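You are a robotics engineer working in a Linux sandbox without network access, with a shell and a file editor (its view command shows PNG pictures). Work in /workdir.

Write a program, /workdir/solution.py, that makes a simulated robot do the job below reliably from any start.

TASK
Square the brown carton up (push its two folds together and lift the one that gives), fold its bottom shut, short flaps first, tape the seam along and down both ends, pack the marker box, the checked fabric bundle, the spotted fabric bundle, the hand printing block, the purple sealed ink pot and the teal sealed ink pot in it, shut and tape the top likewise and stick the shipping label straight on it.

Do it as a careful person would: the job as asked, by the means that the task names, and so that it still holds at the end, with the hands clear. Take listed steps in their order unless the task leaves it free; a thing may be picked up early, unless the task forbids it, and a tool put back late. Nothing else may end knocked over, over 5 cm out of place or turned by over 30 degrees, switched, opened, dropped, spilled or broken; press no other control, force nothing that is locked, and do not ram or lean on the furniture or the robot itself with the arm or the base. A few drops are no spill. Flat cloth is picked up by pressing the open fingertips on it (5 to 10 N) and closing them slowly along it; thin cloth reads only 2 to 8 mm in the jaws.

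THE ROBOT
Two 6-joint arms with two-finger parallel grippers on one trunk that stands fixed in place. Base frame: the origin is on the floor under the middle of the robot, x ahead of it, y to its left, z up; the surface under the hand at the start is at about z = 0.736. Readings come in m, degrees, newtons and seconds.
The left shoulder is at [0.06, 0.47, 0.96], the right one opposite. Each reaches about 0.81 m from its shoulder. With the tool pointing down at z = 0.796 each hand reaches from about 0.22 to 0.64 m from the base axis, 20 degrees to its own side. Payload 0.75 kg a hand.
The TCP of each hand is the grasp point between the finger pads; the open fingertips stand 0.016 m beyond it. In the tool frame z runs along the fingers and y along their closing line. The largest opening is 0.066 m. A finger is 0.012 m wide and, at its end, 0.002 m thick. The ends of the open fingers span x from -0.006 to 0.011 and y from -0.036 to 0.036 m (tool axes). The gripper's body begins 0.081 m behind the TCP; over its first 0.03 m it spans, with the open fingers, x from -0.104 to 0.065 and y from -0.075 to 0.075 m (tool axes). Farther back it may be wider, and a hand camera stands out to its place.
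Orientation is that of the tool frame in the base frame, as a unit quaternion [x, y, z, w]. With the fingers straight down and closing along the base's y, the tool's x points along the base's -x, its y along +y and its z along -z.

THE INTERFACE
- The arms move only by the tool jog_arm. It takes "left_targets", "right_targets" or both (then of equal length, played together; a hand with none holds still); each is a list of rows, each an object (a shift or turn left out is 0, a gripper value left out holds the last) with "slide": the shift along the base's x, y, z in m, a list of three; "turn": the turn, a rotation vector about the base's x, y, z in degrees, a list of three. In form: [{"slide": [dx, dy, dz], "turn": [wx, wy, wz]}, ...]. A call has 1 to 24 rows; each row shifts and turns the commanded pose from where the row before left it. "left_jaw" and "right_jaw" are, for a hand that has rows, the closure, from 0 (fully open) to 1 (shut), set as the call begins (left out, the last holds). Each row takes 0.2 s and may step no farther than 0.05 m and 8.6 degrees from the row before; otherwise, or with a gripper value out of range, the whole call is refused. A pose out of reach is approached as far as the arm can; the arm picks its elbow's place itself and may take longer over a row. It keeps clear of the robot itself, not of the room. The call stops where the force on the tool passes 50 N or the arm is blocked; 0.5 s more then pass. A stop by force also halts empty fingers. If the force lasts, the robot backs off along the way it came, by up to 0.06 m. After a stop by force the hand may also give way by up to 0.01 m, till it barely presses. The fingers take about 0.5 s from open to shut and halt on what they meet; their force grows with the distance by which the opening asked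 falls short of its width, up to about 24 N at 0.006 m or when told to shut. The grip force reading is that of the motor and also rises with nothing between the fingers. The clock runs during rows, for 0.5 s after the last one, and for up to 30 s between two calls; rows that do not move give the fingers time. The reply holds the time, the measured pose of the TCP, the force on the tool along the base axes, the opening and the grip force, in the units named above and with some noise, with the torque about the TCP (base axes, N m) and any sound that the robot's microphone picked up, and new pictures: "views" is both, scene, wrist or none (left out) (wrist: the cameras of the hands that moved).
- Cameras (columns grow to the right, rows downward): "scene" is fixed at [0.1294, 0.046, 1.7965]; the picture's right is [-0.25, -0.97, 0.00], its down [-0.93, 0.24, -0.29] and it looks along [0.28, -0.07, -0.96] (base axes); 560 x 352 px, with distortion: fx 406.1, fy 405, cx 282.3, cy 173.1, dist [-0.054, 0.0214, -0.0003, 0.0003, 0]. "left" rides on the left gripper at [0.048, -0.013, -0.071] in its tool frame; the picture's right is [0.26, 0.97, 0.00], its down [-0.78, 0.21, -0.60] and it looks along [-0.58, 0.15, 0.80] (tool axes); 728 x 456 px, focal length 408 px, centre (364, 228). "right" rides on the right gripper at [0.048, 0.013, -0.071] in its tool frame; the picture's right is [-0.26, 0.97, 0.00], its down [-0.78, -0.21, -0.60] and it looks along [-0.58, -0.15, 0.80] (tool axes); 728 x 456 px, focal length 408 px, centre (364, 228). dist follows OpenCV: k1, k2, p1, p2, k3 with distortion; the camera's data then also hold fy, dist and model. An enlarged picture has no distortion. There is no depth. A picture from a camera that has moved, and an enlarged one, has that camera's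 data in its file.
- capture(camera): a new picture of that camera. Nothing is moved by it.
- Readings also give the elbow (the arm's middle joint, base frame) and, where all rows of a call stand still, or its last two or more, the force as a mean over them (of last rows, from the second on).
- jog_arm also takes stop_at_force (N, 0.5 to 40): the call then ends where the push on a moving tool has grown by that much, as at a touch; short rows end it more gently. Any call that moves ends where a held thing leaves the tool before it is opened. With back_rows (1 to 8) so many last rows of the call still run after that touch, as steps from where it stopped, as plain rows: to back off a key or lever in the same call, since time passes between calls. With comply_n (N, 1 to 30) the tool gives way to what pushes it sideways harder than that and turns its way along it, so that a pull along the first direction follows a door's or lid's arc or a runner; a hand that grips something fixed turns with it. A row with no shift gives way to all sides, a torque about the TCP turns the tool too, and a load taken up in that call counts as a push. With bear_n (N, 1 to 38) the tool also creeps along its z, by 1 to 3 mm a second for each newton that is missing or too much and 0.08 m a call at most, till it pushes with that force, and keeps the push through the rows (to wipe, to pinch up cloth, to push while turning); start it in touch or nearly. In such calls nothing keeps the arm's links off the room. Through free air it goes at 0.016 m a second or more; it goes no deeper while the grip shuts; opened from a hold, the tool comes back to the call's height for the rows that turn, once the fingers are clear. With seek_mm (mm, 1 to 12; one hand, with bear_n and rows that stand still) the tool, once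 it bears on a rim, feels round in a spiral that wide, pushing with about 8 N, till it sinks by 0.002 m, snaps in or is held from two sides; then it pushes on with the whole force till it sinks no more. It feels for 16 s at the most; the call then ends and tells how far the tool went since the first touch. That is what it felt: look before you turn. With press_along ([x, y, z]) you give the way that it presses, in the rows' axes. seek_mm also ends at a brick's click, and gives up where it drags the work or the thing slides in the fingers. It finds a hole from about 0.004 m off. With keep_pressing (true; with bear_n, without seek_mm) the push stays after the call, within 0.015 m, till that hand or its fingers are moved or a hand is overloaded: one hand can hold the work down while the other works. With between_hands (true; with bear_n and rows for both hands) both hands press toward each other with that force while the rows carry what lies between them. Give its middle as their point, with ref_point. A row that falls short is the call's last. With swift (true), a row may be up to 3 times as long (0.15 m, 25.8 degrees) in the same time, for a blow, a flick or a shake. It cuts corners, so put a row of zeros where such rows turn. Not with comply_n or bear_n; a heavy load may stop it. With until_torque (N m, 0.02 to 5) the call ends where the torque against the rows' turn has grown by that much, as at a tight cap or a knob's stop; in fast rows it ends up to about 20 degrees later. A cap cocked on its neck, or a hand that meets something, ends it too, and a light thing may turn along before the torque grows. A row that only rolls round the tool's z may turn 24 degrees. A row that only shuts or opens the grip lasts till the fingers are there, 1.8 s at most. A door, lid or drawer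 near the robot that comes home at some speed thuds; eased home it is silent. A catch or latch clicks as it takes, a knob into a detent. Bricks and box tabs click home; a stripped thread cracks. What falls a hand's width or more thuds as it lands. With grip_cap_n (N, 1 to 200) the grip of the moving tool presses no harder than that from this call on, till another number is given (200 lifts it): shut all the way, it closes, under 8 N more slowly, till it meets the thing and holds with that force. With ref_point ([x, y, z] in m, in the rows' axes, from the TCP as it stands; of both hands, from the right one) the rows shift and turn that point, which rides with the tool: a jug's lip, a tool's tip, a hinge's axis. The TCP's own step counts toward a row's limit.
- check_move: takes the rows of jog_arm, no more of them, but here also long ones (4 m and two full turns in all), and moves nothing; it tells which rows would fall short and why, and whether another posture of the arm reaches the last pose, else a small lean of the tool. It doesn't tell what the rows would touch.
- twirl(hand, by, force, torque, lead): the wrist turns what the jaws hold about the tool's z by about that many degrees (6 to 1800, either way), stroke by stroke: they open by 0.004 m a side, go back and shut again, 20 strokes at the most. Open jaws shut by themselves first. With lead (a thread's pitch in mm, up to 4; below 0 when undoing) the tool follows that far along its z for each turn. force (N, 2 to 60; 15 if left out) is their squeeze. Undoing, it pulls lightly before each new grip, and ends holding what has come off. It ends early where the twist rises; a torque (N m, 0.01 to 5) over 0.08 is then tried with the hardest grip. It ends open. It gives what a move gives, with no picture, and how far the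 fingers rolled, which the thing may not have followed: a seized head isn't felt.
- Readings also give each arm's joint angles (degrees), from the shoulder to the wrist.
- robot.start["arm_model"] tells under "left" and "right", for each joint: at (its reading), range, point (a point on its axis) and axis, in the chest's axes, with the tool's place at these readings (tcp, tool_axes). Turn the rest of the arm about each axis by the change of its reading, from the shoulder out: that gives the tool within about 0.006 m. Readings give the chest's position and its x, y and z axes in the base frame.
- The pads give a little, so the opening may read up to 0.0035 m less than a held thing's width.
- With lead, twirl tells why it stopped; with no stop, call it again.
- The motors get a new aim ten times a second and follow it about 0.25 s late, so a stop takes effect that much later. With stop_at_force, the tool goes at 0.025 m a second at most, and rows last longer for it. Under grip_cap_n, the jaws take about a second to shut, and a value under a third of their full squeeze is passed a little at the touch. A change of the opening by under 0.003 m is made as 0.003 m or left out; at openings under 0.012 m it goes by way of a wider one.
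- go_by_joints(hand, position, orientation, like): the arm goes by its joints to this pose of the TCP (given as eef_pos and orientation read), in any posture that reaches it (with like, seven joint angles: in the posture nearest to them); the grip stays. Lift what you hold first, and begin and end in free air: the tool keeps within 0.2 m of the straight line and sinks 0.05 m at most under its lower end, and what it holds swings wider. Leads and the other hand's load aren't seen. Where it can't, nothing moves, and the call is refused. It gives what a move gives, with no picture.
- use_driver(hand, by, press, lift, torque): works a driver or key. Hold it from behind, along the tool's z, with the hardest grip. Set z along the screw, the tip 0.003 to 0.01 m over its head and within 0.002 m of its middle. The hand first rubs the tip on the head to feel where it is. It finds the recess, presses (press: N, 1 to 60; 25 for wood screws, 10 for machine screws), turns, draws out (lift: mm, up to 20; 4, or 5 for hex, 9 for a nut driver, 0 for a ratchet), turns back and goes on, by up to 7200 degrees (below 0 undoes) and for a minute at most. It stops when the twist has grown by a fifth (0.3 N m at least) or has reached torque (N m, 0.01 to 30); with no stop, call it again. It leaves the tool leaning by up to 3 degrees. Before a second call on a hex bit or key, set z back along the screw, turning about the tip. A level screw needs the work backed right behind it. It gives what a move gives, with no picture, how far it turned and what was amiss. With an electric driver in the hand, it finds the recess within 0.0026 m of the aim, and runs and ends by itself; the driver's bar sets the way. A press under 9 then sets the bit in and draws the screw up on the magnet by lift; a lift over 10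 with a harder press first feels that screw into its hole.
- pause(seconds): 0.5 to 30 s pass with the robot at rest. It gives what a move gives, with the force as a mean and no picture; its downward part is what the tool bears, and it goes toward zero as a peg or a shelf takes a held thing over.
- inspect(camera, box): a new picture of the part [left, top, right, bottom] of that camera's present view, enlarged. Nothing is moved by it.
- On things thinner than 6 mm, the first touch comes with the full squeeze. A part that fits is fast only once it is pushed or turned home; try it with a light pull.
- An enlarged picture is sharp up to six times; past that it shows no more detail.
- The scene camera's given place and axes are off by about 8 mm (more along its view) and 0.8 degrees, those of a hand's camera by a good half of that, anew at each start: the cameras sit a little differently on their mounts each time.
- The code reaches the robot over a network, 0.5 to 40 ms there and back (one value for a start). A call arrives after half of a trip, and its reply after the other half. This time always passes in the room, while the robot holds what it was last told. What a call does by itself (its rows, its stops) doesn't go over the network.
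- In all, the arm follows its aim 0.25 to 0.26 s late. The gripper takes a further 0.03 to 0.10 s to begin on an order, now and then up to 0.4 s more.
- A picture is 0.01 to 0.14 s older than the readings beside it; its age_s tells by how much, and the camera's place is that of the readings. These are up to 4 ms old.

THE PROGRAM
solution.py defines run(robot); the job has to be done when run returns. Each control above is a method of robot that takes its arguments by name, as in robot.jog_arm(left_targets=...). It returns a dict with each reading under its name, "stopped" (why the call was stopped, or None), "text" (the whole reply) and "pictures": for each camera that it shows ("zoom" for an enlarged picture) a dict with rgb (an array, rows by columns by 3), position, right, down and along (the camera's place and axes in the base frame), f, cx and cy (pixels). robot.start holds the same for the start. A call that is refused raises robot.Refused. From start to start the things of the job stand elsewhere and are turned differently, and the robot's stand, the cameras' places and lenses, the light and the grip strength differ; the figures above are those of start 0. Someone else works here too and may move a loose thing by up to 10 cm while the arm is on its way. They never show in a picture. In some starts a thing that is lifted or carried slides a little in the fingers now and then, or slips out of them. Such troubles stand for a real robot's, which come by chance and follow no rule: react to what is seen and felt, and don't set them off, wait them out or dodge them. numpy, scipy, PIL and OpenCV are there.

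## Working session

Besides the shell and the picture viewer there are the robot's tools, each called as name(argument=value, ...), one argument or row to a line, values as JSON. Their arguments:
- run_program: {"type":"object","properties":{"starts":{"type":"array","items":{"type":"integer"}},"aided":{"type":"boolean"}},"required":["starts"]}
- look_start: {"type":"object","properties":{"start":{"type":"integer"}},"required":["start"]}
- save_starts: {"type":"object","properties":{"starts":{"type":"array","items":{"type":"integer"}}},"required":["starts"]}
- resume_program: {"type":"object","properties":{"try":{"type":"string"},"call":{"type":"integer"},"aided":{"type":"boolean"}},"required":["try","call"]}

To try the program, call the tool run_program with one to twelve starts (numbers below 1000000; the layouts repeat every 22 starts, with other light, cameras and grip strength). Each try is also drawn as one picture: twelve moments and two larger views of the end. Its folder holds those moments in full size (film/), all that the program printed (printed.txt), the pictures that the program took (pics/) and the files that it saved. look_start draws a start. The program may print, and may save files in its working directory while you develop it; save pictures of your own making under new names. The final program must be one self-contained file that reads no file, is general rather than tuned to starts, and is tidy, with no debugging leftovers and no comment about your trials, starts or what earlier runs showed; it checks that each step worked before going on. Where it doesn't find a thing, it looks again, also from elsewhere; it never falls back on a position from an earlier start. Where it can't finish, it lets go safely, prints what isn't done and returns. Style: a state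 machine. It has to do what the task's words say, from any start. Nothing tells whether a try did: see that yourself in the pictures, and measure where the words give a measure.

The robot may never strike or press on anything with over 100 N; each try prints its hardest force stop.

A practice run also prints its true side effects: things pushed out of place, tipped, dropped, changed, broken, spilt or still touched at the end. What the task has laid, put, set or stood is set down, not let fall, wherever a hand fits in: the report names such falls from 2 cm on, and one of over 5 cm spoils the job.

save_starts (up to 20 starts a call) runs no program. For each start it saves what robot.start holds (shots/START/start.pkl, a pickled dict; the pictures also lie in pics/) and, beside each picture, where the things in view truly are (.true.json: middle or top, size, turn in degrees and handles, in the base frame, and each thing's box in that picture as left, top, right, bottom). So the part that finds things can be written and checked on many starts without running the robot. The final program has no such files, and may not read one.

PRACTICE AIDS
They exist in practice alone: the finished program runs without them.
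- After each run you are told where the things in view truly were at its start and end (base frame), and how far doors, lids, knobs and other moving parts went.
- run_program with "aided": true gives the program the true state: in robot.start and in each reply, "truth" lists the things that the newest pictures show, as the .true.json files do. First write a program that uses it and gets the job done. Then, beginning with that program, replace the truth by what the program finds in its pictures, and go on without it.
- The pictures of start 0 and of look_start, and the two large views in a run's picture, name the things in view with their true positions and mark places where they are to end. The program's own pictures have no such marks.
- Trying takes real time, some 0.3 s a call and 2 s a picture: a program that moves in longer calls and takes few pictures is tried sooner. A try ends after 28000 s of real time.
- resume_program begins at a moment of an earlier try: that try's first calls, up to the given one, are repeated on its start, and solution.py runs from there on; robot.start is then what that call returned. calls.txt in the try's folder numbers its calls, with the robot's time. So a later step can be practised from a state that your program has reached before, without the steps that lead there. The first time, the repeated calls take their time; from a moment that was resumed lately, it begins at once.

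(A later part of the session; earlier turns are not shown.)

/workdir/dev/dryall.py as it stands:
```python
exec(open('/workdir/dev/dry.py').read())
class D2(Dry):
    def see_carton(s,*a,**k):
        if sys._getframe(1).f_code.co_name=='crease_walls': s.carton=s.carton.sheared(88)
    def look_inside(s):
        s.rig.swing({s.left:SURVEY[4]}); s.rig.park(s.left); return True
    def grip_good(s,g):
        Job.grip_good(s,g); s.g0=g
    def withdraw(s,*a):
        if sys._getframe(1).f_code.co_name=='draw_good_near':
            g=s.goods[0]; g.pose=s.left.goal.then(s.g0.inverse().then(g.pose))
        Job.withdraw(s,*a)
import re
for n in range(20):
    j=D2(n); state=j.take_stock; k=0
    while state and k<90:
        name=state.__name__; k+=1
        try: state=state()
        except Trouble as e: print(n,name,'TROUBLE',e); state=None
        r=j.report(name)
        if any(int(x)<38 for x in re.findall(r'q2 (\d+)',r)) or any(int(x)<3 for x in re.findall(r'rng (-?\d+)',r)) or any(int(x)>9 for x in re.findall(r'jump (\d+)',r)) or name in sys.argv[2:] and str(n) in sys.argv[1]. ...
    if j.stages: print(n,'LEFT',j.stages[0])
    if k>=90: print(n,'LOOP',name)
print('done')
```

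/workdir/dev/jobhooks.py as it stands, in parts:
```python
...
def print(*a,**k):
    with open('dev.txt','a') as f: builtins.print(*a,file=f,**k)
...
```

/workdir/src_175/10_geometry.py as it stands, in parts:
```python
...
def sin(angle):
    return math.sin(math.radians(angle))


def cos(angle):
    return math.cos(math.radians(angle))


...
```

View /workdir/tmp/m.png

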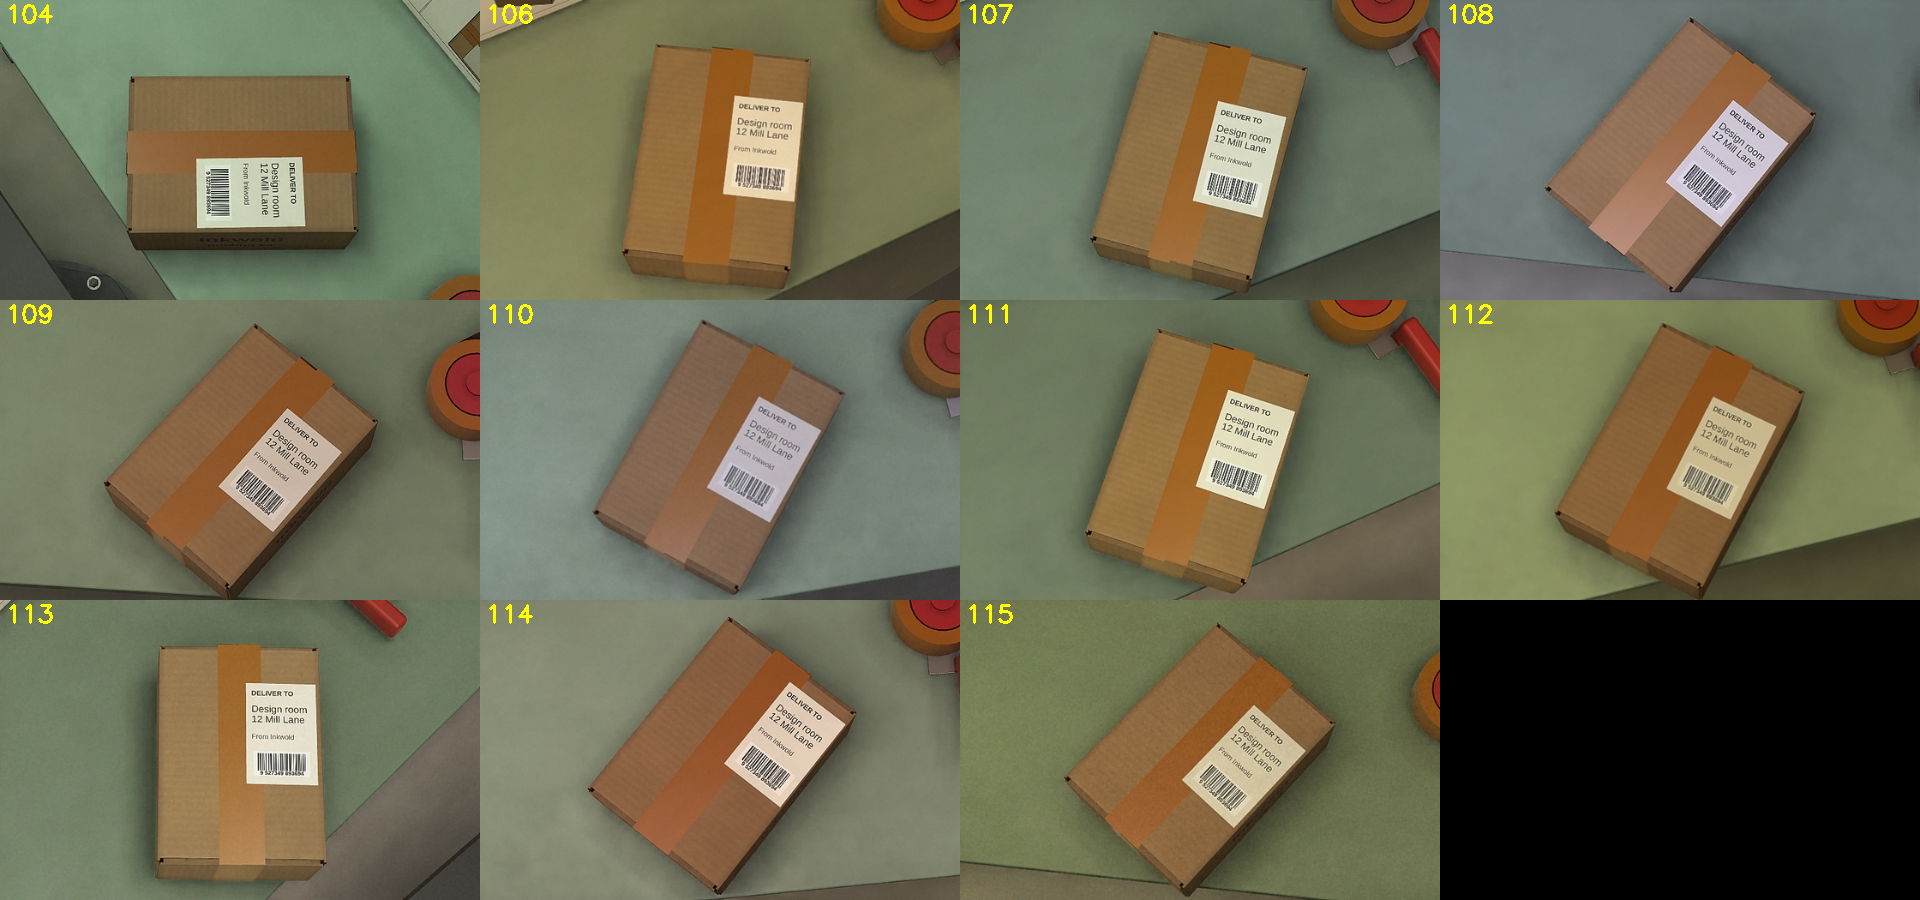

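```bash
cd /workdir && sed -n '/# ---- .*label/,$p' src/60_job.py; grep -n "LABEL" src/45_things.py; python3 - <<'EOF'
import numpy as np
D={104:([0.463,0.034],-36,[0.392,-0.077],-126),106:([0.463,0.032],-37,[0.391,-0.082],-127),107:([0.465,0.04],-36,[0.394,-0.068],-124),108:([0.463,0.036],-37,[0.399,-0.083],-127),109:([0.459,0.035],-36,[0.393,-0.079],-125),110:([0.465,0.034],-39,[0.396,-0.08],-129),111:([0.461,0.03],-38,[0.396,-0.087],-128),112:([0.458,0.028],-38,[0.391,-0.082],-127),113:([0.464,0.028],-40,[0.396,-0.086],-131),114:([0.464,0.03],-38,[0.418,-0.105],-128),115:([0.463,0.033],-38,[0.397,-0.084],-128)}
for k,(c,a,l,b) in D.items():
    a=np.radians(a); u=np.array([np.cos(a),np.sin(a)]); v=np.array([u[1],-u[0]]); d=np.subtract(l,c)
    print(k,round(d@u*1000),round((d@v-0.0867)*1000))
EOF
```

```text
    # ---- labelling

    def take_label(self):
        """Pinch the end of the label that stands out from the feeder, and peel it off."""
        rig, right = self.rig, self.right
        self.slide_carton(self.taping_sites[1], slack=(0.03, 8))
        self.find(self.label, right, LABEL_HEIGHT)
        label = self.label.pose

        def before(slant, bend):
            return posture(-1, label.then(label_grip(slant).moved(-0.035 * heading(slant))), bend)

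        self.slant, bend = max(itertools.product(range(55, 81, 5), (1, -1)),
                               key=lambda way: min(ease(before(*way)), 0) + 0.4 * way[0] - way[1])
        grip, near = label.then(label_grip(self.slant)), before(self.slant, bend)
        rig.swing({right: raised(-1, near, 0.2)}, jaws={right: 0.026})
        rig.swing({right: near})
        rig.settle(right)
        self.confirm(self.label, rig.overlook(label.p, 0.14), 0.004)
        rig.move({right: grip}, speed=0.04)
        rig.settle(right, tries=1)
        rig.grip({right: SHUT})
        rig.move({right: [grip.moved(label.R @ shift) for shift in (vec(-0.01, 0, 0.01), vec(-0.02, 0, 0.07))]}, speed=0.03)
        self.see_label_in_hand()
        rig.swing({right: raised(-1, right.goal_q, 0.19)}, speed=0.12)
        return self.lay_label

    def see_label_in_hand(self):
        """The hand's pose in the frame of the label that hangs from it."""
        grip = label_grip(self.slant)
        held = self.right.pose.then(grip.inverse())
        view = self.rig.overlook(held.p, 0.12)

        def pieces(x, y, yaw):
            return [held.then(placed(x, y, 0, yaw)).points(piece) for piece in hanging_label()]

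        x, y, yaw = fit([view], self.label.colours, pieces, (0, 0, 0), (0.005, 0.005, 5), doubt=0.4)
        if share(view, self.label.colours, outline(view, pieces(x, y, yaw))) < 0.5 or math.hypot(x, y) > 0.014:
            raise Trouble("the label does not hang from the fingers")
        return grip if math.hypot(x, y) < 0.004 and abs(yaw) < 3 else placed(x, y, 0, yaw).inverse().then(grip)

    @property
    def label_place(self):
        """On the front flap, along the seam; farther from the robot where the wrist needs the room."""
        place = self.carton.lid.then(placed(-0.0445, 0, 0, -90))
        lack = 0.185 - place.then(label_grip(self.slant)).at(0, 0, -HAND)[0]
        return place.moved(np.clip(lack / place.R[0, 0], 0, 0.05) * place.R[:, 0])

    def lay_label(self):
        """Let the hanging end of the label down on the carton, then the rest."""
        rig, right, place = self.rig, self.right, self.label_place
        way = [place.then(placed(*shift, 0)) for shift in ((0.013, 0.004, 0.07), (0.01, 0.004, 0.045), (0.001, 0.002, 0.025), (-0.003, 0.002, 0.011))]
        over = posture(-1, way[0].then(label_grip(self.slant)), -1)
        rig.swing({right: raised(-1, over, 0.14)}, speed=0.15)
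        rig.swing({right: over}, speed=0.1)
        rig.settle(right)
        self.confirm_carton(SHUT_FLAPS)
        grip = self.see_label_in_hand()
        rig.move({right: way[0].then(grip)}, speed=0.03)
        rig.settle(right)
        self.label_laid = True
        rig.move({right: [pose.then(grip) for pose in way[1:]]}, speed=0.025)
        return self.press_label

    def press_label(self):
        """Hold the label down while the right hand slips out, and press it on all over."""
        rig, left, right, place = self.rig, self.left, self.right, self.label_place

        def fingertips(along, height=0.0):
            return place.then(touching(vec(along, 0, height), UP, pitched(heading(-20), 43)))

        def press(along):
            left.relax()
            rig.move({left: left.goal.moved(0.012 * UP)}, speed=0.05)
            rig.move({left: fingertips(along, 0.012)}, speed=0.08)
            left.push_point, left.push = TIP, -8 * UP
            rig.move({left: fingertips(along)}, speed=0.02)

        rig.swing({left: raised(1, posture(1, fingertips(0.01)), 0.08)}, jaws={left: 0.03})
        press(0.01)
        if norm(right.goal.p - place.p) < 0.1:
            rig.move({right: right.goal.moved(0.003 * UP)}, speed=0.01, jaws={right: 0.01})
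            rig.move({right: right.goal.moved(place.R @ vec(-0.012, -0.03, 0))}, speed=0.02)
            rig.move({right: right.goal.moved(place.R @ vec(0.02, -0.03, 0.12))}, speed=0.08)
        rig.park(right)
        for along in (0.047, 0.029, -0.01, -0.029, -0.047):
            press(along)
        self.withdraw(left)
        return self.check_label

    def check_label(self):
        self.see_carton(SHUT_FLAPS)
        lid = self.carton.lid
        labels = self.label.search(self.rig.overlook(lid.p, 0.16), lid.p[2], lid.p, 0.15)
        if not any(abs(wrap(label.yaw - lid.yaw, 90)) < 6 and norm(label.p - self.label_place.p) < 0.03 for label in labels):
            raise Trouble("the label is not straight on the carton")
        self.end_stage()

    def review_label(self):
        right = self.right
        if self.label_laid:
            self.withdraw(self.left)
            return self.press_label
        if right.jaw == SHUT and self.mishaps % 2:
            self.rise(right, 0.3)
            self.see_carton(SHUT_FLAPS)
            return self.lay_label
        self.withdraw(*self.rig.arms)
        return self.take_label


def run(robot):
    Job(robot).run()
66:ROLLER, GUN_HEIGHT, HANDLE, LABEL_HEIGHT = 0.012, 0.029, 0.022, 0.075
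67:FEEDER = [brick((-0.034, -0.059, -LABEL_HEIGHT), (0.086, 0.059, 0)), brick((-0.057, -0.038, -0.005), (0, 0.038, 0))]
104 8 45
106 11 48
107 6 42
108 21 47
109 14 44
110 18 45
111 21 46
112 15 41
113 21 44
114 47 48
115 20 46
```

```bash
cd /workdir && python3 dev/dryall.py 99 | tail -4; cat src/*.py > solution.py && python3 -m py_compile solution.py && cp solution.py tmp/solution_187.py && cp -r src src_187 && grep -cE "pickle|imwrite|truth|SNAP|RESUME" solution.py
```

```text
13 stand_up       t=360 | R q2 18 q4 12 rng 7 jump 8
13 stow_good      t=499 | L q2 36 q4 83 rng 12 jump 7
done
0
```

run_program(
  starts=[116,117,118,119,120,121,122,123,124,125,126,127],
)

```text
start 116: the program ran to its end; ended at 1269 s after 849 calls; force stops 0; side effects: none; picture: runs/187_start116/film.png
truly, at the start (base frame, m): brown carton middle [0.458, 0.027, 0.739], turned -95.0 degrees; marker box middle [0.652, 0.235, 0.747], turned -99.0 degrees; brown carton inside top [0.413, 0.031, 0.825], turned -95.0 degrees; checked fabric bundle middle [0.404, 0.323, 0.753], turned -90.0 degrees; spotted fabric bundle middle [0.549, 0.31, 0.753], turned -90.0 degrees; hand printing block middle [0.55, 0.209, 0.758], turned -87.0 degrees; sealed ink pot middle [0.37, 0.226, 0.757], turned -75.0 degrees; sealed ink pot middle [0.46, 0.218, 0.757], turned -75.0 degrees; shipping label middle [0.404, -0.51, 0.812], turned -95.0 degrees; brown carton back bottom flap middle [0.349, -0.134, 0.748], turned to 0.0 degrees (shut 90.0, open 0.0); brown carton left bottom flap middle [0.371, 0.07, 0.745], turned to 0.0 degrees (shut 90.0, open 0.0); brown carton back wall middle [0.443, -0.142, 0.748], turned to 178.0 degrees (shut 90.0, open 0.0); brown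 carton left wall middle [0.461, 0.062, 0.745], turned to 2.0 degrees (shut 90.0, open 0.0); brown carton front bottom flap middle [0.364, 0.035, 0.739], turned to 0.0 degrees (shut 90.0, open 0.0); brown carton back top flap middle [0.536, -0.151, 0.748], turned to 0.0 degrees (shut 90.0, open 0.0); brown carton left top flap middle [0.551, 0.054, 0.745], turned to 0.0 degrees (shut 90.0, open 0.0)
truly, at the end (base frame, m): brown carton middle [0.451, 0.029, 0.789], turned -36.0 degrees; shipping label middle [0.39, -0.085, 0.842], turned -125.0 degrees; label feeder middle [0.43, -0.513, 0.774], turned -95.0 degrees; red tape gun middle [0.458, -0.36, 0.766], turned -1.0 degrees
truly, parts that move: brown carton back bottom flap turns from 90 (shut) to 0 (open) degrees: 0 at the start, -9.1 to 90.3 on the way, 90 at the end; brown carton left bottom flap turns from 90 (shut) to 0 (open) degrees: 0 at the start, 0 to 93.9 on the way, 89.7 at the end; brown carton back wall turns from 90 (shut) to 0 (open) degrees: 178 at the start, 45 to 178 on the way, 91.3 at the end; brown carton left wall turns from 90 (shut) to 0 (open) degrees: 2 at the start, 2 to 135 on the way, 88.7 at the end; brown carton front bottom flap turns from 90 (shut) to 0 (open) degrees: 0 at the start, -2.3 to 90.3 on the way, 90 at the end; brown carton back top flap turns from 90 (shut) to 0 (open) degrees: 0 at the start, -2 to 90.3 on the way, 90.1 at the end; brown carton left top flap turns from 90 (shut) to 0 (open) degrees: 0 at the start, -1.3 to 92.5 on the way, 89.8 at the end; brown carton front top flap turns from 90 (shut) to 0 (open) degrees: 0 at the start, -14.9 to 90.2 on the way, 90.1 at the end
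take_good: stopped in row 6 (left hand): the held thing left the tool; the commanded pose is now the measured one
All done.

start 117: the program ran to its end; ended at 1373 s after 895 calls; force stops 0; side effects: none; picture: runs/187_start117/film.png
truly, at the start (base frame, m): brown carton middle [0.445, 0.024, 0.74], turned -93.0 degrees; marker box middle [0.631, 0.24, 0.748], turned -97.0 degrees; brown carton inside top [0.4, 0.026, 0.826], turned -93.0 degrees; checked fabric bundle middle [0.379, 0.318, 0.754], turned -88.0 degrees; spotted fabric bundle middle [0.524, 0.31, 0.754], turned -88.0 degrees; hand printing block middle [0.529, 0.21, 0.759], turned -85.0 degrees; sealed ink pot middle [0.349, 0.219, 0.758], turned -73.0 degrees; sealed ink pot middle [0.439, 0.215, 0.758], turned -73.0 degrees; shipping label middle [0.413, -0.515, 0.813], turned -93.0 degrees; brown carton back bottom flap middle [0.342, -0.141, 0.75], turned to 0.0 degrees (shut 90.0, open 0.0); brown carton back wall middle [0.436, -0.146, 0.75], turned to 178.0 degrees (shut 90.0, open 0.0); brown carton front bottom flap middle [0.351, 0.029, 0.74], turned to 0.0 degrees (shut 90.0, open 0.0); brown carton left bottom flap middle [0.357, 0.064, 0.747], turned to 0.0 degrees (shut 90.0, open 0.0); brown carton left wall middle [0.446, 0.059, 0.747], turned to 2.0 degrees (shut 90.0, open 0.0); brown carton back top flap middle [0.53, -0.15, 0.75], turned to 0.0 degrees (shut 90.0, open 0.0); tissue paper pack middle [0.589, 0.502, 0.753], turned -91.0 degrees
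truly, at the end (base frame, m): brown carton middle [0.465, 0.032, 0.79], turned -38.0 degrees; shipping label middle [0.399, -0.08, 0.843], turned -127.0 degrees; label feeder middle [0.439, -0.516, 0.775], turned -93.0 degrees; red tape gun middle [0.457, -0.368, 0.767], turned 7.0 degrees
truly, parts that move: brown carton back bottom flap turns from 90 (shut) to 0 (open) degrees: 0 at the start, -9.4 to 90.3 on the way, 90 at the end; brown carton back wall turns from 90 (shut) to 0 (open) degrees: 178 at the start, 45 to 178 on the way, 90.8 at the end; brown carton front bottom flap turns from 90 (shut) to 0 (open) degrees: 0 at the start, -1.9 to 90.3 on the way, 90 at the end; brown carton left bottom flap turns from 90 (shut) to 0 (open) degrees: 0 at the start, 0 to 93.2 on the way, 89.7 at the end; brown carton left wall turns from 90 (shut) to 0 (open) degrees: 2 at the start, 2 to 135 on the way, 89.2 at the end; brown carton back top flap turns from 90 (shut) to 0 (open) degrees: 0 at the start, -1.7 to 90.3 on the way, 90.2 at the end; brown carton front top flap turns from 90 (shut) to 0 (open) degrees: 0 at the start, -10.4 to 90.3 on the way, 90.2 at the end; brown carton right wall turns from 90 (shut) to 0 (open) degrees: 2 at the start, 2 to 135 on the way, 89.2 at the end
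put_gun_back: stopped in row 1 (right hand): the held thing left the tool; the commanded pose is now the measured one
All done.

start 118: the program ran to its end; ended at 1207 s after 794 calls; force stops 0; side effects: none; picture: runs/187_start118/film.png
truly, at the start (base frame, m): brown carton middle [0.433, 0.107, 0.745], turned -84.0 degrees; marker box middle [0.584, 0.348, 0.753], turned -88.0 degrees; brown carton inside top [0.389, 0.102, 0.832], turned -84.0 degrees; checked fabric bundle middle [0.324, 0.387, 0.759], turned -79.0 degrees; spotted fabric bundle middle [0.468, 0.402, 0.759], turned -79.0 degrees; hand printing block middle [0.489, 0.303, 0.765], turned -76.0 degrees; sealed ink pot middle [0.309, 0.285, 0.764], turned -64.0 degrees; sealed ink pot middle [0.399, 0.294, 0.764], turned -64.0 degrees; shipping label middle [0.483, -0.431, 0.818], turned -84.0 degrees; brown carton back bottom flap middle [0.357, -0.072, 0.755], turned to 0.0 degrees (shut 90.0, open 0.0); brown carton front bottom flap middle [0.34, 0.097, 0.745], turned to 0.0 degrees (shut 90.0, open 0.0); brown carton back wall middle [0.45, -0.062, 0.755], turned to 178.0 degrees (shut 90.0, open 0.0); brown carton left bottom flap middle [0.34, 0.133, 0.752], turned to 0.0 degrees (shut 90.0, open 0.0); brown carton left wall middle [0.429, 0.142, 0.752], turned to 2.0 degrees (shut 90.0, open 0.0); brown carton back top flap middle [0.544, -0.053, 0.755], turned to 0.0 degrees (shut 90.0, open 0.0); brown carton front top flap middle [0.526, 0.116, 0.745], turned to 0.0 degrees (shut 90.0, open 0.0)
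truly, at the end (base frame, m): brown carton middle [0.465, 0.033, 0.796], turned -39.0 degrees; shipping label middle [0.395, -0.079, 0.849], turned -128.0 degrees; label feeder middle [0.508, -0.428, 0.781], turned -84.0 degrees; tissue paper pack middle [0.504, 0.601, 0.758], turned -82.0 degrees
truly, parts that move: brown carton back bottom flap turns from 90 (shut) to 0 (open) degrees: 0 at the start, -10.6 to 90.3 on the way, 90 at the end; brown carton front bottom flap turns from 90 (shut) to 0 (open) degrees: 0 at the start, -2 to 90.3 on the way, 90 at the end; brown carton back wall turns from 90 (shut) to 0 (open) degrees: 178 at the start, 45 to 178 on the way, 90.7 at the end; brown carton left bottom flap turns from 90 (shut) to 0 (open) degrees: 0 at the start, 0 to 92.8 on the way, 89.7 at the end; brown carton left wall turns from 90 (shut) to 0 (open) degrees: 2 at the start, 2 to 135 on the way, 89.3 at the end; brown carton back top flap turns from 90 (shut) to 0 (open) degrees: 0 at the start, -0.9 to 90.3 on the way, 90.2 at the end; brown carton front top flap turns from 90 (shut) to 0 (open) degrees: 0 at the start, -13.9 to 90.3 on the way, 90.1 at the end; brown carton left top flap turns from 90 (shut) to 0 (open) degrees: 0 at the start, -1.2 to 91.6 on the way, 89.9 at the end
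All done.

start 119: the program ran to its end; ended at 1308 s after 859 calls; force stops 0; side effects: none; picture: runs/187_start119/film.png
truly, at the start (base frame, m): brown carton middle [0.428, 0.06, 0.734], turned -74.0 degrees; marker box middle [0.641, 0.184, 0.742], turned -105.0 degrees; brown carton inside top [0.385, 0.048, 0.821], turned -74.0 degrees; checked fabric bundle middle [0.391, 0.367, 0.748], turned -77.0 degrees; spotted fabric bundle middle [0.526, 0.357, 0.748], turned -89.0 degrees; hand printing block middle [0.56, 0.286, 0.754], turned -92.0 degrees; sealed ink pot middle [0.359, 0.244, 0.753], turned -59.0 degrees; sealed ink pot middle [0.433, 0.259, 0.753], turned -68.0 degrees; shipping label middle [0.428, -0.524, 0.807], turned -76.0 degrees; brown carton back bottom flap middle [0.386, -0.129, 0.744], turned to 0.0 degrees (shut 90.0, open 0.0); brown carton back wall middle [0.476, -0.103, 0.744], turned to 178.0 degrees (shut 90.0, open 0.0); brown carton front bottom flap middle [0.338, 0.034, 0.734], turned to 0.0 degrees (shut 90.0, open 0.0); brown carton left bottom flap middle [0.332, 0.068, 0.741], turned to 0.0 degrees (shut 90.0, open 0.0); brown carton left wall middle [0.418, 0.094, 0.741], turned to 2.0 degrees (shut 90.0, open 0.0); brown carton back top flap middle [0.566, -0.076, 0.744], turned to 0.0 degrees (shut 90.0, open 0.0); brown carton left top flap middle [0.505, 0.119, 0.741], turned to 0.0 degrees (shut 90.0, open 0.0)
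truly, at the end (base frame, m): brown carton middle [0.466, 0.035, 0.784], turned -39.0 degrees; shipping label middle [0.398, -0.081, 0.837], turned -129.0 degrees; label feeder middle [0.453, -0.518, 0.77], turned -76.0 degrees
truly, parts that move: brown carton back bottom flap turns from 90 (shut) to 0 (open) degrees: 0 at the start, -12.2 to 90.3 on the way, 90 at the end; brown carton back wall turns from 90 (shut) to 0 (open) degrees: 178 at the start, 45 to 178 on the way, 90.4 at the end; brown carton front bottom flap turns from 90 (shut) to 0 (open) degrees: 0 at the start, -2.3 to 90.3 on the way, 90 at the end; brown carton left bottom flap turns from 90 (shut) to 0 (open) degrees: 0 at the start, 0 to 90 on the way, 89.7 at the end; brown carton left wall turns from 90 (shut) to 0 (open) degrees: 2 at the start, 2 to 135 on the way, 89.6 at the end; brown carton back top flap turns from 90 (shut) to 0 (open) degrees: 0 at the start, -1.4 to 90.3 on the way, 90.2 at the end; brown carton left top flap turns from 90 (shut) to 0 (open) degrees: 0 at the start, -1.3 to 92.1 on the way, 89.9 at the end; brown carton right wall turns from 90 (shut) to 0 (open) degrees: 2 at the start, 2 to 135 on the way, 89.6 at the end
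take_good: stopped in row 5 (left hand): the held thing left the tool; the commanded pose is now the measured one
All done.

start 120: the program ran to its end; ended at 1502 s after 1001 calls; force stops 0; side effects: none; picture: runs/187_start120/film.png
truly, at the start (base frame, m): brown carton middle [0.443, 0.031, 0.739], turned -107.0 degrees; marker box middle [0.637, 0.218, 0.747], turned -102.0 degrees; brown carton inside top [0.4, 0.044, 0.826], turned -107.0 degrees; checked fabric bundle middle [0.402, 0.354, 0.753], turned -82.0 degrees; spotted fabric bundle middle [0.523, 0.313, 0.753], turned -118.0 degrees; hand printing block middle [0.521, 0.216, 0.759], turned -76.0 degrees; sealed ink pot middle [0.352, 0.238, 0.758], turned -95.0 degrees; sealed ink pot middle [0.438, 0.216, 0.758], turned -79.0 degrees; shipping label middle [0.402, -0.558, 0.812], turned -87.0 degrees; brown carton back bottom flap middle [0.304, -0.105, 0.749], turned to 0.0 degrees (shut 90.0, open 0.0); brown carton back wall middle [0.394, -0.132, 0.749], turned to 178.0 degrees (shut 90.0, open 0.0); brown carton right bottom flap middle [0.298, -0.14, 0.742], turned to -0.0 degrees (shut 90.0, open 0.0); brown carton right wall middle [0.384, -0.166, 0.742], turned to 2.0 degrees (shut 90.0, open 0.0); brown carton front bottom flap middle [0.353, 0.058, 0.739], turned to 0.0 degrees (shut 90.0, open 0.0); brown carton left bottom flap middle [0.367, 0.09, 0.746], turned to 0.0 degrees (shut 90.0, open 0.0); brown carton left wall middle [0.453, 0.064, 0.746], turned to 2.0 degrees (shut 90.0, open 0.0)
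truly, at the end (base frame, m): brown carton middle [0.46, 0.041, 0.79], turned -36.0 degrees; shipping label middle [0.392, -0.07, 0.842], turned -124.0 degrees; label feeder middle [0.428, -0.557, 0.775], turned -87.0 degrees; red tape gun middle [0.451, -0.365, 0.766], turned -11.0 degrees
truly, parts that move: brown carton back bottom flap turns from 90 (shut) to 0 (open) degrees: 0 at the start, -11 to 90.3 on the way, 90 at the end; brown carton back wall turns from 90 (shut) to 0 (open) degrees: 178 at the start, 45 to 178 on the way, 91.2 at the end; brown carton right bottom flap turns from 90 (shut) to 0 (open) degrees: -0 at the start, -0.3 to 91 on the way, 89.7 at the end; brown carton right wall turns from 90 (shut) to 0 (open) degrees: 2 at the start, 2 to 135 on the way, 88.8 at the end; brown carton front bottom flap turns from 90 (shut) to 0 (open) degrees: 0 at the start, -2.4 to 90.3 on the way, 90 at the end; brown carton left bottom flap turns from 90 (shut) to 0 (open) degrees: 0 at the start, 0 to 90.6 on the way, 89.7 at the end; brown carton left wall turns from 90 (shut) to 0 (open) degrees: 2 at the start, 2 to 135 on the way, 88.8 at the end; brown carton back top flap turns from 90 (shut) to 0 (open) degrees: 0 at the start, -1.4 to 90.3 on the way, 90.2 at the end
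square_up: the folds do not give
square_up: the folds do not give
take_good: the hand printing block has been moved
take_good: stopped in row 5 (left hand): the held thing left the tool; the commanded pose is now the measured one
All done.

start 121: the program ran to its end; ended at 1230 s after 828 calls; force stops 0; side effects: none; picture: runs/187_start121/film.png
truly, at the start (base frame, m): brown carton middle [0.414, 0.019, 0.733], turned -104.0 degrees; marker box middle [0.624, 0.175, 0.742], turned -88.0 degrees; brown carton inside top [0.371, 0.029, 0.82], turned -104.0 degrees; checked fabric bundle middle [0.386, 0.355, 0.748], turned -107.0 degrees; spotted fabric bundle middle [0.548, 0.316, 0.748], turned -99.0 degrees; hand printing block middle [0.506, 0.201, 0.753], turned -91.0 degrees; sealed ink pot middle [0.353, 0.21, 0.752], turned -74.0 degrees; sealed ink pot middle [0.435, 0.206, 0.752], turned -84.0 degrees; shipping label middle [0.339, -0.547, 0.807], turned -104.0 degrees; brown carton back wall middle [0.373, -0.146, 0.743], turned to 178.0 degrees (shut 90.0, open 0.0); brown carton back top flap middle [0.464, -0.169, 0.743], turned to 0.0 degrees (shut 90.0, open 0.0); brown carton back bottom flap middle [0.282, -0.123, 0.743], turned to 0.0 degrees (shut 90.0, open 0.0); brown carton front top flap middle [0.505, -0.004, 0.733], turned to 0.0 degrees (shut 90.0, open 0.0); brown carton left wall middle [0.423, 0.053, 0.74], turned to 2.0 degrees (shut 90.0, open 0.0); brown carton front bottom flap middle [0.323, 0.041, 0.733], turned to 0.0 degrees (shut 90.0, open 0.0); brown carton left top flap middle [0.51, 0.031, 0.74], turned to 0.0 degrees (shut 90.0, open 0.0)
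truly, at the end (base frame, m): brown carton middle [0.451, 0.028, 0.784], turned -37.0 degrees; shipping label middle [0.384, -0.088, 0.837], turned -128.0 degrees; label feeder middle [0.364, -0.553, 0.769], turned -104.0 degrees
truly, parts that move: brown carton back wall turns from 90 (shut) to 0 (open) degrees: 178 at the start, 45 to 178 on the way, 91.4 at the end; brown carton back top flap turns from 90 (shut) to 0 (open) degrees: 0 at the start, -0.8 to 90.3 on the way, 90.1 at the end; brown carton back bottom flap turns from 90 (shut) to 0 (open) degrees: 0 at the start, -10.2 to 90.3 on the way, 90 at the end; brown carton front top flap turns from 90 (shut) to 0 (open) degrees: 0 at the start, -16.8 to 90.3 on the way, 90.1 at the end; brown carton left wall turns from 90 (shut) to 0 (open) degrees: 2 at the start, 2 to 135 on the way, 88.6 at the end; brown carton front bottom flap turns from 90 (shut) to 0 (open) degrees: 0 at the start, -2 to 90.3 on the way, 90 at the end; brown carton left top flap turns from 90 (shut) to 0 (open) degrees: 0 at the start, -1.3 to 91.6 on the way, 89.9 at the end; brown carton left bottom flap turns from 90 (shut) to 0 (open) degrees: 0 at the start, 0 to 93 on the way, 89.7 at the end
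square_up: the folds do not give
All done.

start 122: the program ran to its end; ended at 1282 s after 870 calls; force stops 0; side effects: none; picture: runs/187_start122/film.png
truly, at the start (base frame, m): brown carton middle [0.443, 0.05, 0.737], turned -95.0 degrees; marker box middle [0.66, 0.323, 0.745], turned -117.0 degrees; brown carton inside top [0.399, 0.054, 0.823], turned -95.0 degrees; checked fabric bundle middle [0.37, 0.404, 0.751], turned -99.0 degrees; spotted fabric bundle middle [0.518, 0.383, 0.751], turned -104.0 degrees; hand printing block middle [0.563, 0.268, 0.756], turned -95.0 degrees; sealed ink pot middle [0.333, 0.282, 0.755], turned -96.0 degrees; sealed ink pot middle [0.442, 0.253, 0.755], turned -49.0 degrees; shipping label middle [0.4, -0.496, 0.81], turned -99.0 degrees; brown carton back bottom flap middle [0.335, -0.111, 0.746], turned to 0.0 degrees (shut 90.0, open 0.0); brown carton front bottom flap middle [0.35, 0.058, 0.737], turned to 0.0 degrees (shut 90.0, open 0.0); brown carton back wall middle [0.428, -0.119, 0.746], turned to 178.0 degrees (shut 90.0, open 0.0); brown carton left bottom flap middle [0.357, 0.093, 0.744], turned to 0.0 degrees (shut 90.0, open 0.0); brown carton left wall middle [0.446, 0.085, 0.744], turned to 2.0 degrees (shut 90.0, open 0.0); brown carton back top flap middle [0.521, -0.128, 0.746], turned to 0.0 degrees (shut 90.0, open 0.0); brown carton left top flap middle [0.536, 0.077, 0.744], turned to 0.0 degrees (shut 90.0, open 0.0)
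truly, at the end (base frame, m): brown carton middle [0.464, 0.036, 0.787], turned -36.0 degrees; shipping label middle [0.399, -0.079, 0.84], turned -126.0 degrees; label feeder middle [0.426, -0.5, 0.772], turned -99.0 degrees
truly, parts that move: brown carton back bottom flap turns from 90 (shut) to 0 (open) degrees: 0 at the start, -8.7 to 90.3 on the way, 90 at the end; brown carton front bottom flap turns from 90 (shut) to 0 (open) degrees: 0 at the start, -0.9 to 90.3 on the way, 90 at the end; brown carton back wall turns from 90 (shut) to 0 (open) degrees: 178 at the start, 45 to 178 on the way, 90.7 at the end; brown carton left bottom flap turns from 90 (shut) to 0 (open) degrees: 0 at the start, 0 to 94.3 on the way, 89.7 at the end; brown carton left wall turns from 90 (shut) to 0 (open) degrees: 2 at the start, 2 to 135 on the way, 89.3 at the end; brown carton back top flap turns from 90 (shut) to 0 (open) degrees: 0 at the start, -1.6 to 90.3 on the way, 90.2 at the end; brown carton left top flap turns from 90 (shut) to 0 (open) degrees: 0 at the start, -1.2 to 91 on the way, 89.9 at the end; brown carton front top flap turns from 90 (shut) to 0 (open) degrees: 0 at the start, -7.6 to 90.3 on the way, 90.1 at the end
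square_up: the folds do not give
take_label: a pose was out of reach
All done.

start 123: the program ran to its end; ended at 1217 s after 811 calls; force stops 0; side effects: none; picture: runs/187_start123/film.png
truly, at the start (base frame, m): brown carton middle [0.461, 0.088, 0.744], turned -82.0 degrees; marker box middle [0.685, 0.385, 0.752], turned -125.0 degrees; brown carton inside top [0.417, 0.082, 0.831], turned -82.0 degrees; checked fabric bundle middle [0.4, 0.452, 0.758], turned -44.0 degrees; spotted fabric bundle middle [0.533, 0.433, 0.758], turned -87.0 degrees; hand printing block middle [0.588, 0.298, 0.764], turned -86.0 degrees; sealed ink pot middle [0.398, 0.33, 0.763], turned -79.0 degrees; sealed ink pot middle [0.473, 0.328, 0.763], turned -64.0 degrees; shipping label middle [0.616, -0.44, 0.817], turned -111.0 degrees; brown carton front bottom flap middle [0.369, 0.074, 0.744], turned to 0.0 degrees (shut 90.0, open 0.0); brown carton left bottom flap middle [0.367, 0.11, 0.751], turned to 0.0 degrees (shut 90.0, open 0.0); brown carton back bottom flap middle [0.393, -0.094, 0.754], turned to 0.0 degrees (shut 90.0, open 0.0); brown carton left wall middle [0.456, 0.123, 0.751], turned to 2.0 degrees (shut 90.0, open 0.0); brown carton back wall middle [0.486, -0.08, 0.754], turned to 178.0 degrees (shut 90.0, open 0.0); brown carton front top flap middle [0.554, 0.102, 0.744], turned to 0.0 degrees (shut 90.0, open 0.0); brown carton left top flap middle [0.545, 0.136, 0.751], turned to 0.0 degrees (shut 90.0, open 0.0)
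truly, at the end (base frame, m): brown carton middle [0.503, 0.023, 0.795], turned -41.0 degrees; shipping label middle [0.411, -0.076, 0.847], turned -130.0 degrees
truly, parts that move: brown carton front bottom flap turns from 90 (shut) to 0 (open) degrees: 0 at the start, -2.7 to 90.3 on the way, 90 at the end; brown carton left bottom flap turns from 90 (shut) to 0 (open) degrees: 0 at the start, 0 to 95.9 on the way, 89.7 at the end; brown carton back bottom flap turns from 90 (shut) to 0 (open) degrees: 0 at the start, -9.1 to 90.3 on the way, 90 at the end; brown carton left wall turns from 90 (shut) to 0 (open) degrees: 2 at the start, 2 to 135 on the way, 89.1 at the end; brown carton back wall turns from 90 (shut) to 0 (open) degrees: 178 at the start, 45 to 178 on the way, 90.9 at the end; brown carton front top flap turns from 90 (shut) to 0 (open) degrees: 0 at the start, -12.6 to 90.3 on the way, 90.2 at the end; brown carton left top flap turns from 90 (shut) to 0 (open) degrees: 0 at the start, -0.9 to 90 on the way, 89.9 at the end; brown carton right bottom flap turns from 90 (shut) to 0 (open) degrees: -0 at the start, -1.5 to 90 on the way, 89.7 at the end
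All done.

start 124: the program ran to its end; ended at 1185 s after 779 calls; force stops 0; side effects: none; picture: runs/187_start124/film.png
truly, at the start (base frame, m): marker box middle [0.598, 0.288, 0.74], turned -90.0 degrees; brown carton inside top [0.35, 0.047, 0.819], turned -79.0 degrees; checked fabric bundle middle [0.323, 0.401, 0.746], turned -91.0 degrees; spotted fabric bundle middle [0.456, 0.374, 0.746], turned -105.0 degrees; hand printing block middle [0.506, 0.279, 0.752], turned -73.0 degrees; sealed ink pot middle [0.312, 0.257, 0.751], turned -92.0 degrees; sealed ink pot middle [0.402, 0.264, 0.751], turned -65.0 degrees; shipping label middle [0.498, -0.502, 0.805], turned -89.0 degrees; brown carton back bottom flap middle [0.334, -0.129, 0.742], turned to 0.0 degrees (shut 90.0, open 0.0); brown carton back wall middle [0.426, -0.112, 0.742], turned to 178.0 degrees (shut 90.0, open 0.0); brown carton front bottom flap middle [0.302, 0.038, 0.732], turned to 0.0 degrees (shut 90.0, open 0.0); brown carton left bottom flap middle [0.299, 0.073, 0.739], turned to 0.0 degrees (shut 90.0, open 0.0); brown carton left wall middle [0.387, 0.09, 0.739], turned to 2.0 degrees (shut 90.0, open 0.0); brown carton back top flap middle [0.518, -0.094, 0.742], turned to 0.0 degrees (shut 90.0, open 0.0); brown carton front top flap middle [0.486, 0.073, 0.732], turned to 0.0 degrees (shut 90.0, open 0.0); brown carton left top flap middle [0.476, 0.107, 0.739], turned to 0.0 degrees (shut 90.0, open 0.0)
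truly, at the end (base frame, m): brown carton middle [0.456, 0.04, 0.782], turned -37.0 degrees; shipping label middle [0.386, -0.071, 0.835], turned -125.0 degrees; label feeder middle [0.524, -0.501, 0.768], turned -89.0 degrees
truly, parts that move: brown carton back bottom flap turns from 90 (shut) to 0 (open) degrees: 0 at the start, -11.6 to 90.3 on the way, 90 at the end; brown carton back wall turns from 90 (shut) to 0 (open) degrees: 178 at the start, 45 to 178 on the way, 90.7 at the end; brown carton front bottom flap turns from 90 (shut) to 0 (open) degrees: 0 at the start, -1 to 90.3 on the way, 90 at the end; brown carton left bottom flap turns from 90 (shut) to 0 (open) degrees: 0 at the start, 0 to 90.7 on the way, 89.7 at the end; brown carton left wall turns from 90 (shut) to 0 (open) degrees: 2 at the start, 2 to 135 on the way, 89.3 at the end; brown carton back top flap turns from 90 (shut) to 0 (open) degrees: 0 at the start, -0.8 to 90.3 on the way, 90.2 at the end; brown carton front top flap turns from 90 (shut) to 0 (open) degrees: 0 at the start, -14.7 to 90.3 on the way, 90.2 at the end; brown carton left top flap turns from 90 (shut) to 0 (open) degrees: 0 at the start, -1.3 to 90.2 on the way, 89.9 at the end
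All done.

start 125: the program ran to its end; ended at 1336 s after 876 calls; force stops 0; side effects: none; picture: runs/187_start125/film.png
truly, at the start (base frame, m): brown carton middle [0.468, 0.003, 0.737], turned -96.0 degrees; marker box middle [0.664, 0.209, 0.745], turned -100.0 degrees; brown carton inside top [0.423, 0.007, 0.823], turned -96.0 degrees; checked fabric bundle middle [0.417, 0.299, 0.751], turned -91.0 degrees; spotted fabric bundle middle [0.561, 0.285, 0.751], turned -91.0 degrees; hand printing block middle [0.561, 0.184, 0.756], turned -88.0 degrees; sealed ink pot middle [0.382, 0.202, 0.755], turned -76.0 degrees; sealed ink pot middle [0.472, 0.193, 0.755], turned -76.0 degrees; shipping label middle [0.41, -0.534, 0.81], turned -96.0 degrees; brown carton back bottom flap middle [0.358, -0.157, 0.747], turned to 0.0 degrees (shut 90.0, open 0.0); brown carton front bottom flap middle [0.374, 0.012, 0.737], turned to 0.0 degrees (shut 90.0, open 0.0); brown carton left bottom flap middle [0.382, 0.046, 0.744], turned to 0.0 degrees (shut 90.0, open 0.0); brown carton back wall middle [0.451, -0.166, 0.747], turned to 178.0 degrees (shut 90.0, open 0.0); brown carton left wall middle [0.471, 0.038, 0.744], turned to 2.0 degrees (shut 90.0, open 0.0); brown carton left top flap middle [0.561, 0.029, 0.744], turned to 0.0 degrees (shut 90.0, open 0.0); brown carton back top flap middle [0.545, -0.176, 0.747], turned to 0.0 degrees (shut 90.0, open 0.0)
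truly, at the end (base frame, m): brown carton middle [0.457, 0.04, 0.787], turned -36.0 degrees; shipping label middle [0.386, -0.075, 0.84], turned -126.0 degrees; label feeder middle [0.436, -0.537, 0.772], turned -96.0 degrees; red tape gun middle [0.46, -0.389, 0.764], turned -3.0 degrees
truly, parts that move: brown carton back bottom flap turns from 90 (shut) to 0 (open) degrees: 0 at the start, -10.8 to 90.3 on the way, 90 at the end; brown carton front bottom flap turns from 90 (shut) to 0 (open) degrees: 0 at the start, -3.2 to 90.3 on the way, 90 at the end; brown carton left bottom flap turns from 90 (shut) to 0 (open) degrees: 0 at the start, 0 to 90 on the way, 89.7 at the end; brown carton back wall turns from 90 (shut) to 0 (open) degrees: 178 at the start, 45 to 178 on the way, 90.9 at the end; brown carton left wall turns from 90 (shut) to 0 (open) degrees: 2 at the start, 2 to 135 on the way, 89.1 at the end; brown carton left top flap turns from 90 (shut) to 0 (open) degrees: 0 at the start, -1.3 to 90.1 on the way, 89.9 at the end; brown carton back top flap turns from 90 (shut) to 0 (open) degrees: 0 at the start, -1.5 to 90.3 on the way, 90.2 at the end; brown carton front top flap turns from 90 (shut) to 0 (open) degrees: 0 at the start, -9.6 to 90.3 on the way, 90.1 at the end
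All done.

start 126: the program ran to its end; ended at 1205 s after 816 calls; force stops 0; side effects: none; picture: runs/187_start126/film.png
truly, at the start (base frame, m): brown carton middle [0.451, 0.045, 0.735], turned -92.0 degrees; marker box middle [0.633, 0.264, 0.743], turned -96.0 degrees; brown carton inside top [0.407, 0.046, 0.821], turned -92.0 degrees; checked fabric bundle middle [0.381, 0.337, 0.749], turned -87.0 degrees; spotted fabric bundle middle [0.526, 0.332, 0.749], turned -87.0 degrees; hand printing block middle [0.532, 0.232, 0.754], turned -84.0 degrees; sealed ink pot middle [0.352, 0.238, 0.753], turned -72.0 degrees; sealed ink pot middle [0.442, 0.235, 0.753], turned -72.0 degrees; shipping label middle [0.429, -0.495, 0.808], turned -92.0 degrees; brown carton back bottom flap middle [0.352, -0.122, 0.744], turned to 0.0 degrees (shut 90.0, open 0.0); brown carton front bottom flap middle [0.358, 0.048, 0.735], turned to 0.0 degrees (shut 90.0, open 0.0); brown carton left bottom flap middle [0.363, 0.082, 0.741], turned to 0.0 degrees (shut 90.0, open 0.0); brown carton back wall middle [0.446, -0.125, 0.744], turned to 178.0 degrees (shut 90.0, open 0.0); brown carton left wall middle [0.452, 0.08, 0.741], turned to 2.0 degrees (shut 90.0, open 0.0); brown carton left top flap middle [0.542, 0.077, 0.741], turned to 0.0 degrees (shut 90.0, open 0.0); brown carton back top flap middle [0.54, -0.128, 0.744], turned to 0.0 degrees (shut 90.0, open 0.0)
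truly, at the end (base frame, m): brown carton middle [0.463, 0.033, 0.785], turned -38.0 degrees; shipping label middle [0.395, -0.08, 0.838], turned -127.0 degrees; label feeder middle [0.455, -0.496, 0.77], turned -92.0 degrees
truly, parts that move: brown carton back bottom flap turns from 90 (shut) to 0 (open) degrees: 0 at the start, -8.9 to 90.3 on the way, 90 at the end; brown carton front bottom flap turns from 90 (shut) to 0 (open) degrees: 0 at the start, -1.1 to 90.3 on the way, 90 at the end; brown carton left bottom flap turns from 90 (shut) to 0 (open) degrees: 0 at the start, -0.3 to 92.7 on the way, 89.7 at the end; brown carton back wall turns from 90 (shut) to 0 (open) degrees: 178 at the start, 45 to 178 on the way, 90.9 at the end; brown carton left wall turns from 90 (shut) to 0 (open) degrees: 2 at the start, 2 to 135 on the way, 89.1 at the end; brown carton left top flap turns from 90 (shut) to 0 (open) degrees: 0 at the start, -1.2 to 90 on the way, 89.9 at the end; brown carton back top flap turns from 90 (shut) to 0 (open) degrees: 0 at the start, -1.5 to 90.3 on the way, 90.2 at the end; brown carton front top flap turns from 90 (shut) to 0 (open) degrees: 0 at the start, -9.7 to 90.3 on the way, 90.2 at the end
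All done.

start 127: the program ran to its end; ended at 1242 s after 831 calls; force stops 0; side effects: none; picture: runs/187_start127/film.png
truly, at the start (base frame, m): brown carton middle [0.421, -0.04, 0.736], turned -84.0 degrees; marker box middle [0.666, 0.229, 0.744], turned -85.0 degrees; brown carton inside top [0.377, -0.045, 0.823], turned -84.0 degrees; checked fabric bundle middle [0.398, 0.3, 0.75], turned -62.0 degrees; spotted fabric bundle middle [0.549, 0.275, 0.75], turned -67.0 degrees; hand printing block middle [0.58, 0.154, 0.756], turned -113.0 degrees; sealed ink pot middle [0.391, 0.181, 0.755], turned -66.0 degrees; sealed ink pot middle [0.472, 0.196, 0.755], turned -102.0 degrees; shipping label middle [0.41, -0.586, 0.809], turned -67.0 degrees; brown carton left bottom flap middle [0.328, -0.015, 0.743], turned to 0.0 degrees (shut 90.0, open 0.0); brown carton front bottom flap middle [0.328, -0.051, 0.736], turned to 0.0 degrees (shut 90.0, open 0.0); brown carton left wall middle [0.418, -0.005, 0.743], turned to 2.0 degrees (shut 90.0, open 0.0); brown carton back bottom flap middle [0.347, -0.22, 0.746], turned to 0.0 degrees (shut 90.0, open 0.0); brown carton back wall middle [0.44, -0.209, 0.746], turned to 178.0 degrees (shut 90.0, open 0.0); brown carton left top flap middle [0.507, 0.004, 0.743], turned to 0.0 degrees (shut 90.0, open 0.0); brown carton front top flap middle [0.515, -0.03, 0.736], turned to 0.0 degrees (shut 90.0, open 0.0)
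truly, at the end (base frame, m): brown carton middle [0.466, 0.033, 0.787], turned -38.0 degrees; shipping label middle [0.416, -0.098, 0.839], turned -129.0 degrees; label feeder middle [0.434, -0.576, 0.772], turned -67.0 degrees; red tape gun middle [0.48, -0.4, 0.763], turned -11.0 degrees
truly, parts that move: brown carton left bottom flap turns from 90 (shut) to 0 (open) degrees: 0 at the start, 0 to 91.6 on the way, 89.7 at the end; brown carton front bottom flap turns from 90 (shut) to 0 (open) degrees: 0 at the start, -2.1 to 90.3 on the way, 90 at the end; brown carton left wall turns from 90 (shut) to 0 (open) degrees: 2 at the start, 2 to 135 on the way, 89 at the end; brown carton back bottom flap turns from 90 (shut) to 0 (open) degrees: 0 at the start, -9.8 to 90.3 on the way, 90 at the end; brown carton back wall turns from 90 (shut) to 0 (open) degrees: 178 at the start, 45 to 178 on the way, 91 at the end; brown carton left top flap turns from 90 (shut) to 0 (open) degrees: 0 at the start, -1.2 to 90.7 on the way, 89.9 at the end; brown carton front top flap turns from 90 (shut) to 0 (open) degrees: 0 at the start, -11.2 to 90.3 on the way, 90.2 at the end; brown carton back top flap turns from 90 (shut) to 0 (open) degrees: 0 at the start, -1.6 to 90.3 on the way, 90.2 at the end
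All done.
```

```bash
cd /workdir && cat src/*.py | cmp - solution.py && cmp solution.py tmp/solution_187.py && echo same; wc -l solution.py; ls runs | grep '^187' ; ls runs/187_start116; ls runs/187_start116/pics | tail -20; cat montage.py
```

```text
same
2568 solution.py
187_start116
187_start117
187_start118
187_start119
187_start120
187_start121
187_start122
187_start123
187_start124
187_start125
187_start126
187_start127
calls.txt
film
film.png
pics
printed.txt
solution.py
849_right.json
849_right.png
851_zoom.json
851_zoom.png
852_zoom.json
852_zoom.png
853_zoom.json
853_zoom.png
860_zoom.json
860_zoom.png
865_zoom.json
865_zoom.png
871_zoom.json
871_zoom.png
872_zoom.json
872_zoom.png
908_zoom.json
908_zoom.png
909_zoom.json
909_zoom.png
import sys, cv2, numpy as np
out=sys.argv[1]; cols=int(sys.argv[2]); h=int(sys.argv[3])
ims=[]
for f in sys.argv[4:]:
    im=cv2.imread(f)
    if im is None: print('missing',f); continue
    im=cv2.resize(im,(int(im.shape[1]*h/im.shape[0]),h),interpolation=cv2.INTER_AREA if h<im.shape[0] else cv2.INTER_CUBIC)
    cv2.putText(im,f.split('/')[-1][:-4],(4,16),cv2.FONT_HERSHEY_SIMPLEX,0.55,(0,255,255),2)
    ims.append(im)
w=max(i.shape[1] for i in ims)
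ims=[np.pad(i,((0,0),(0,w-i.shape[1]),(0,0))) for i in ims]
while len(ims)%cols: ims.append(np.zeros_like(ims[0]))
cv2.imwrite(out,np.vstack([np.hstack(ims[i:i+cols]) for i in range(0,len(ims),cols)]))
```

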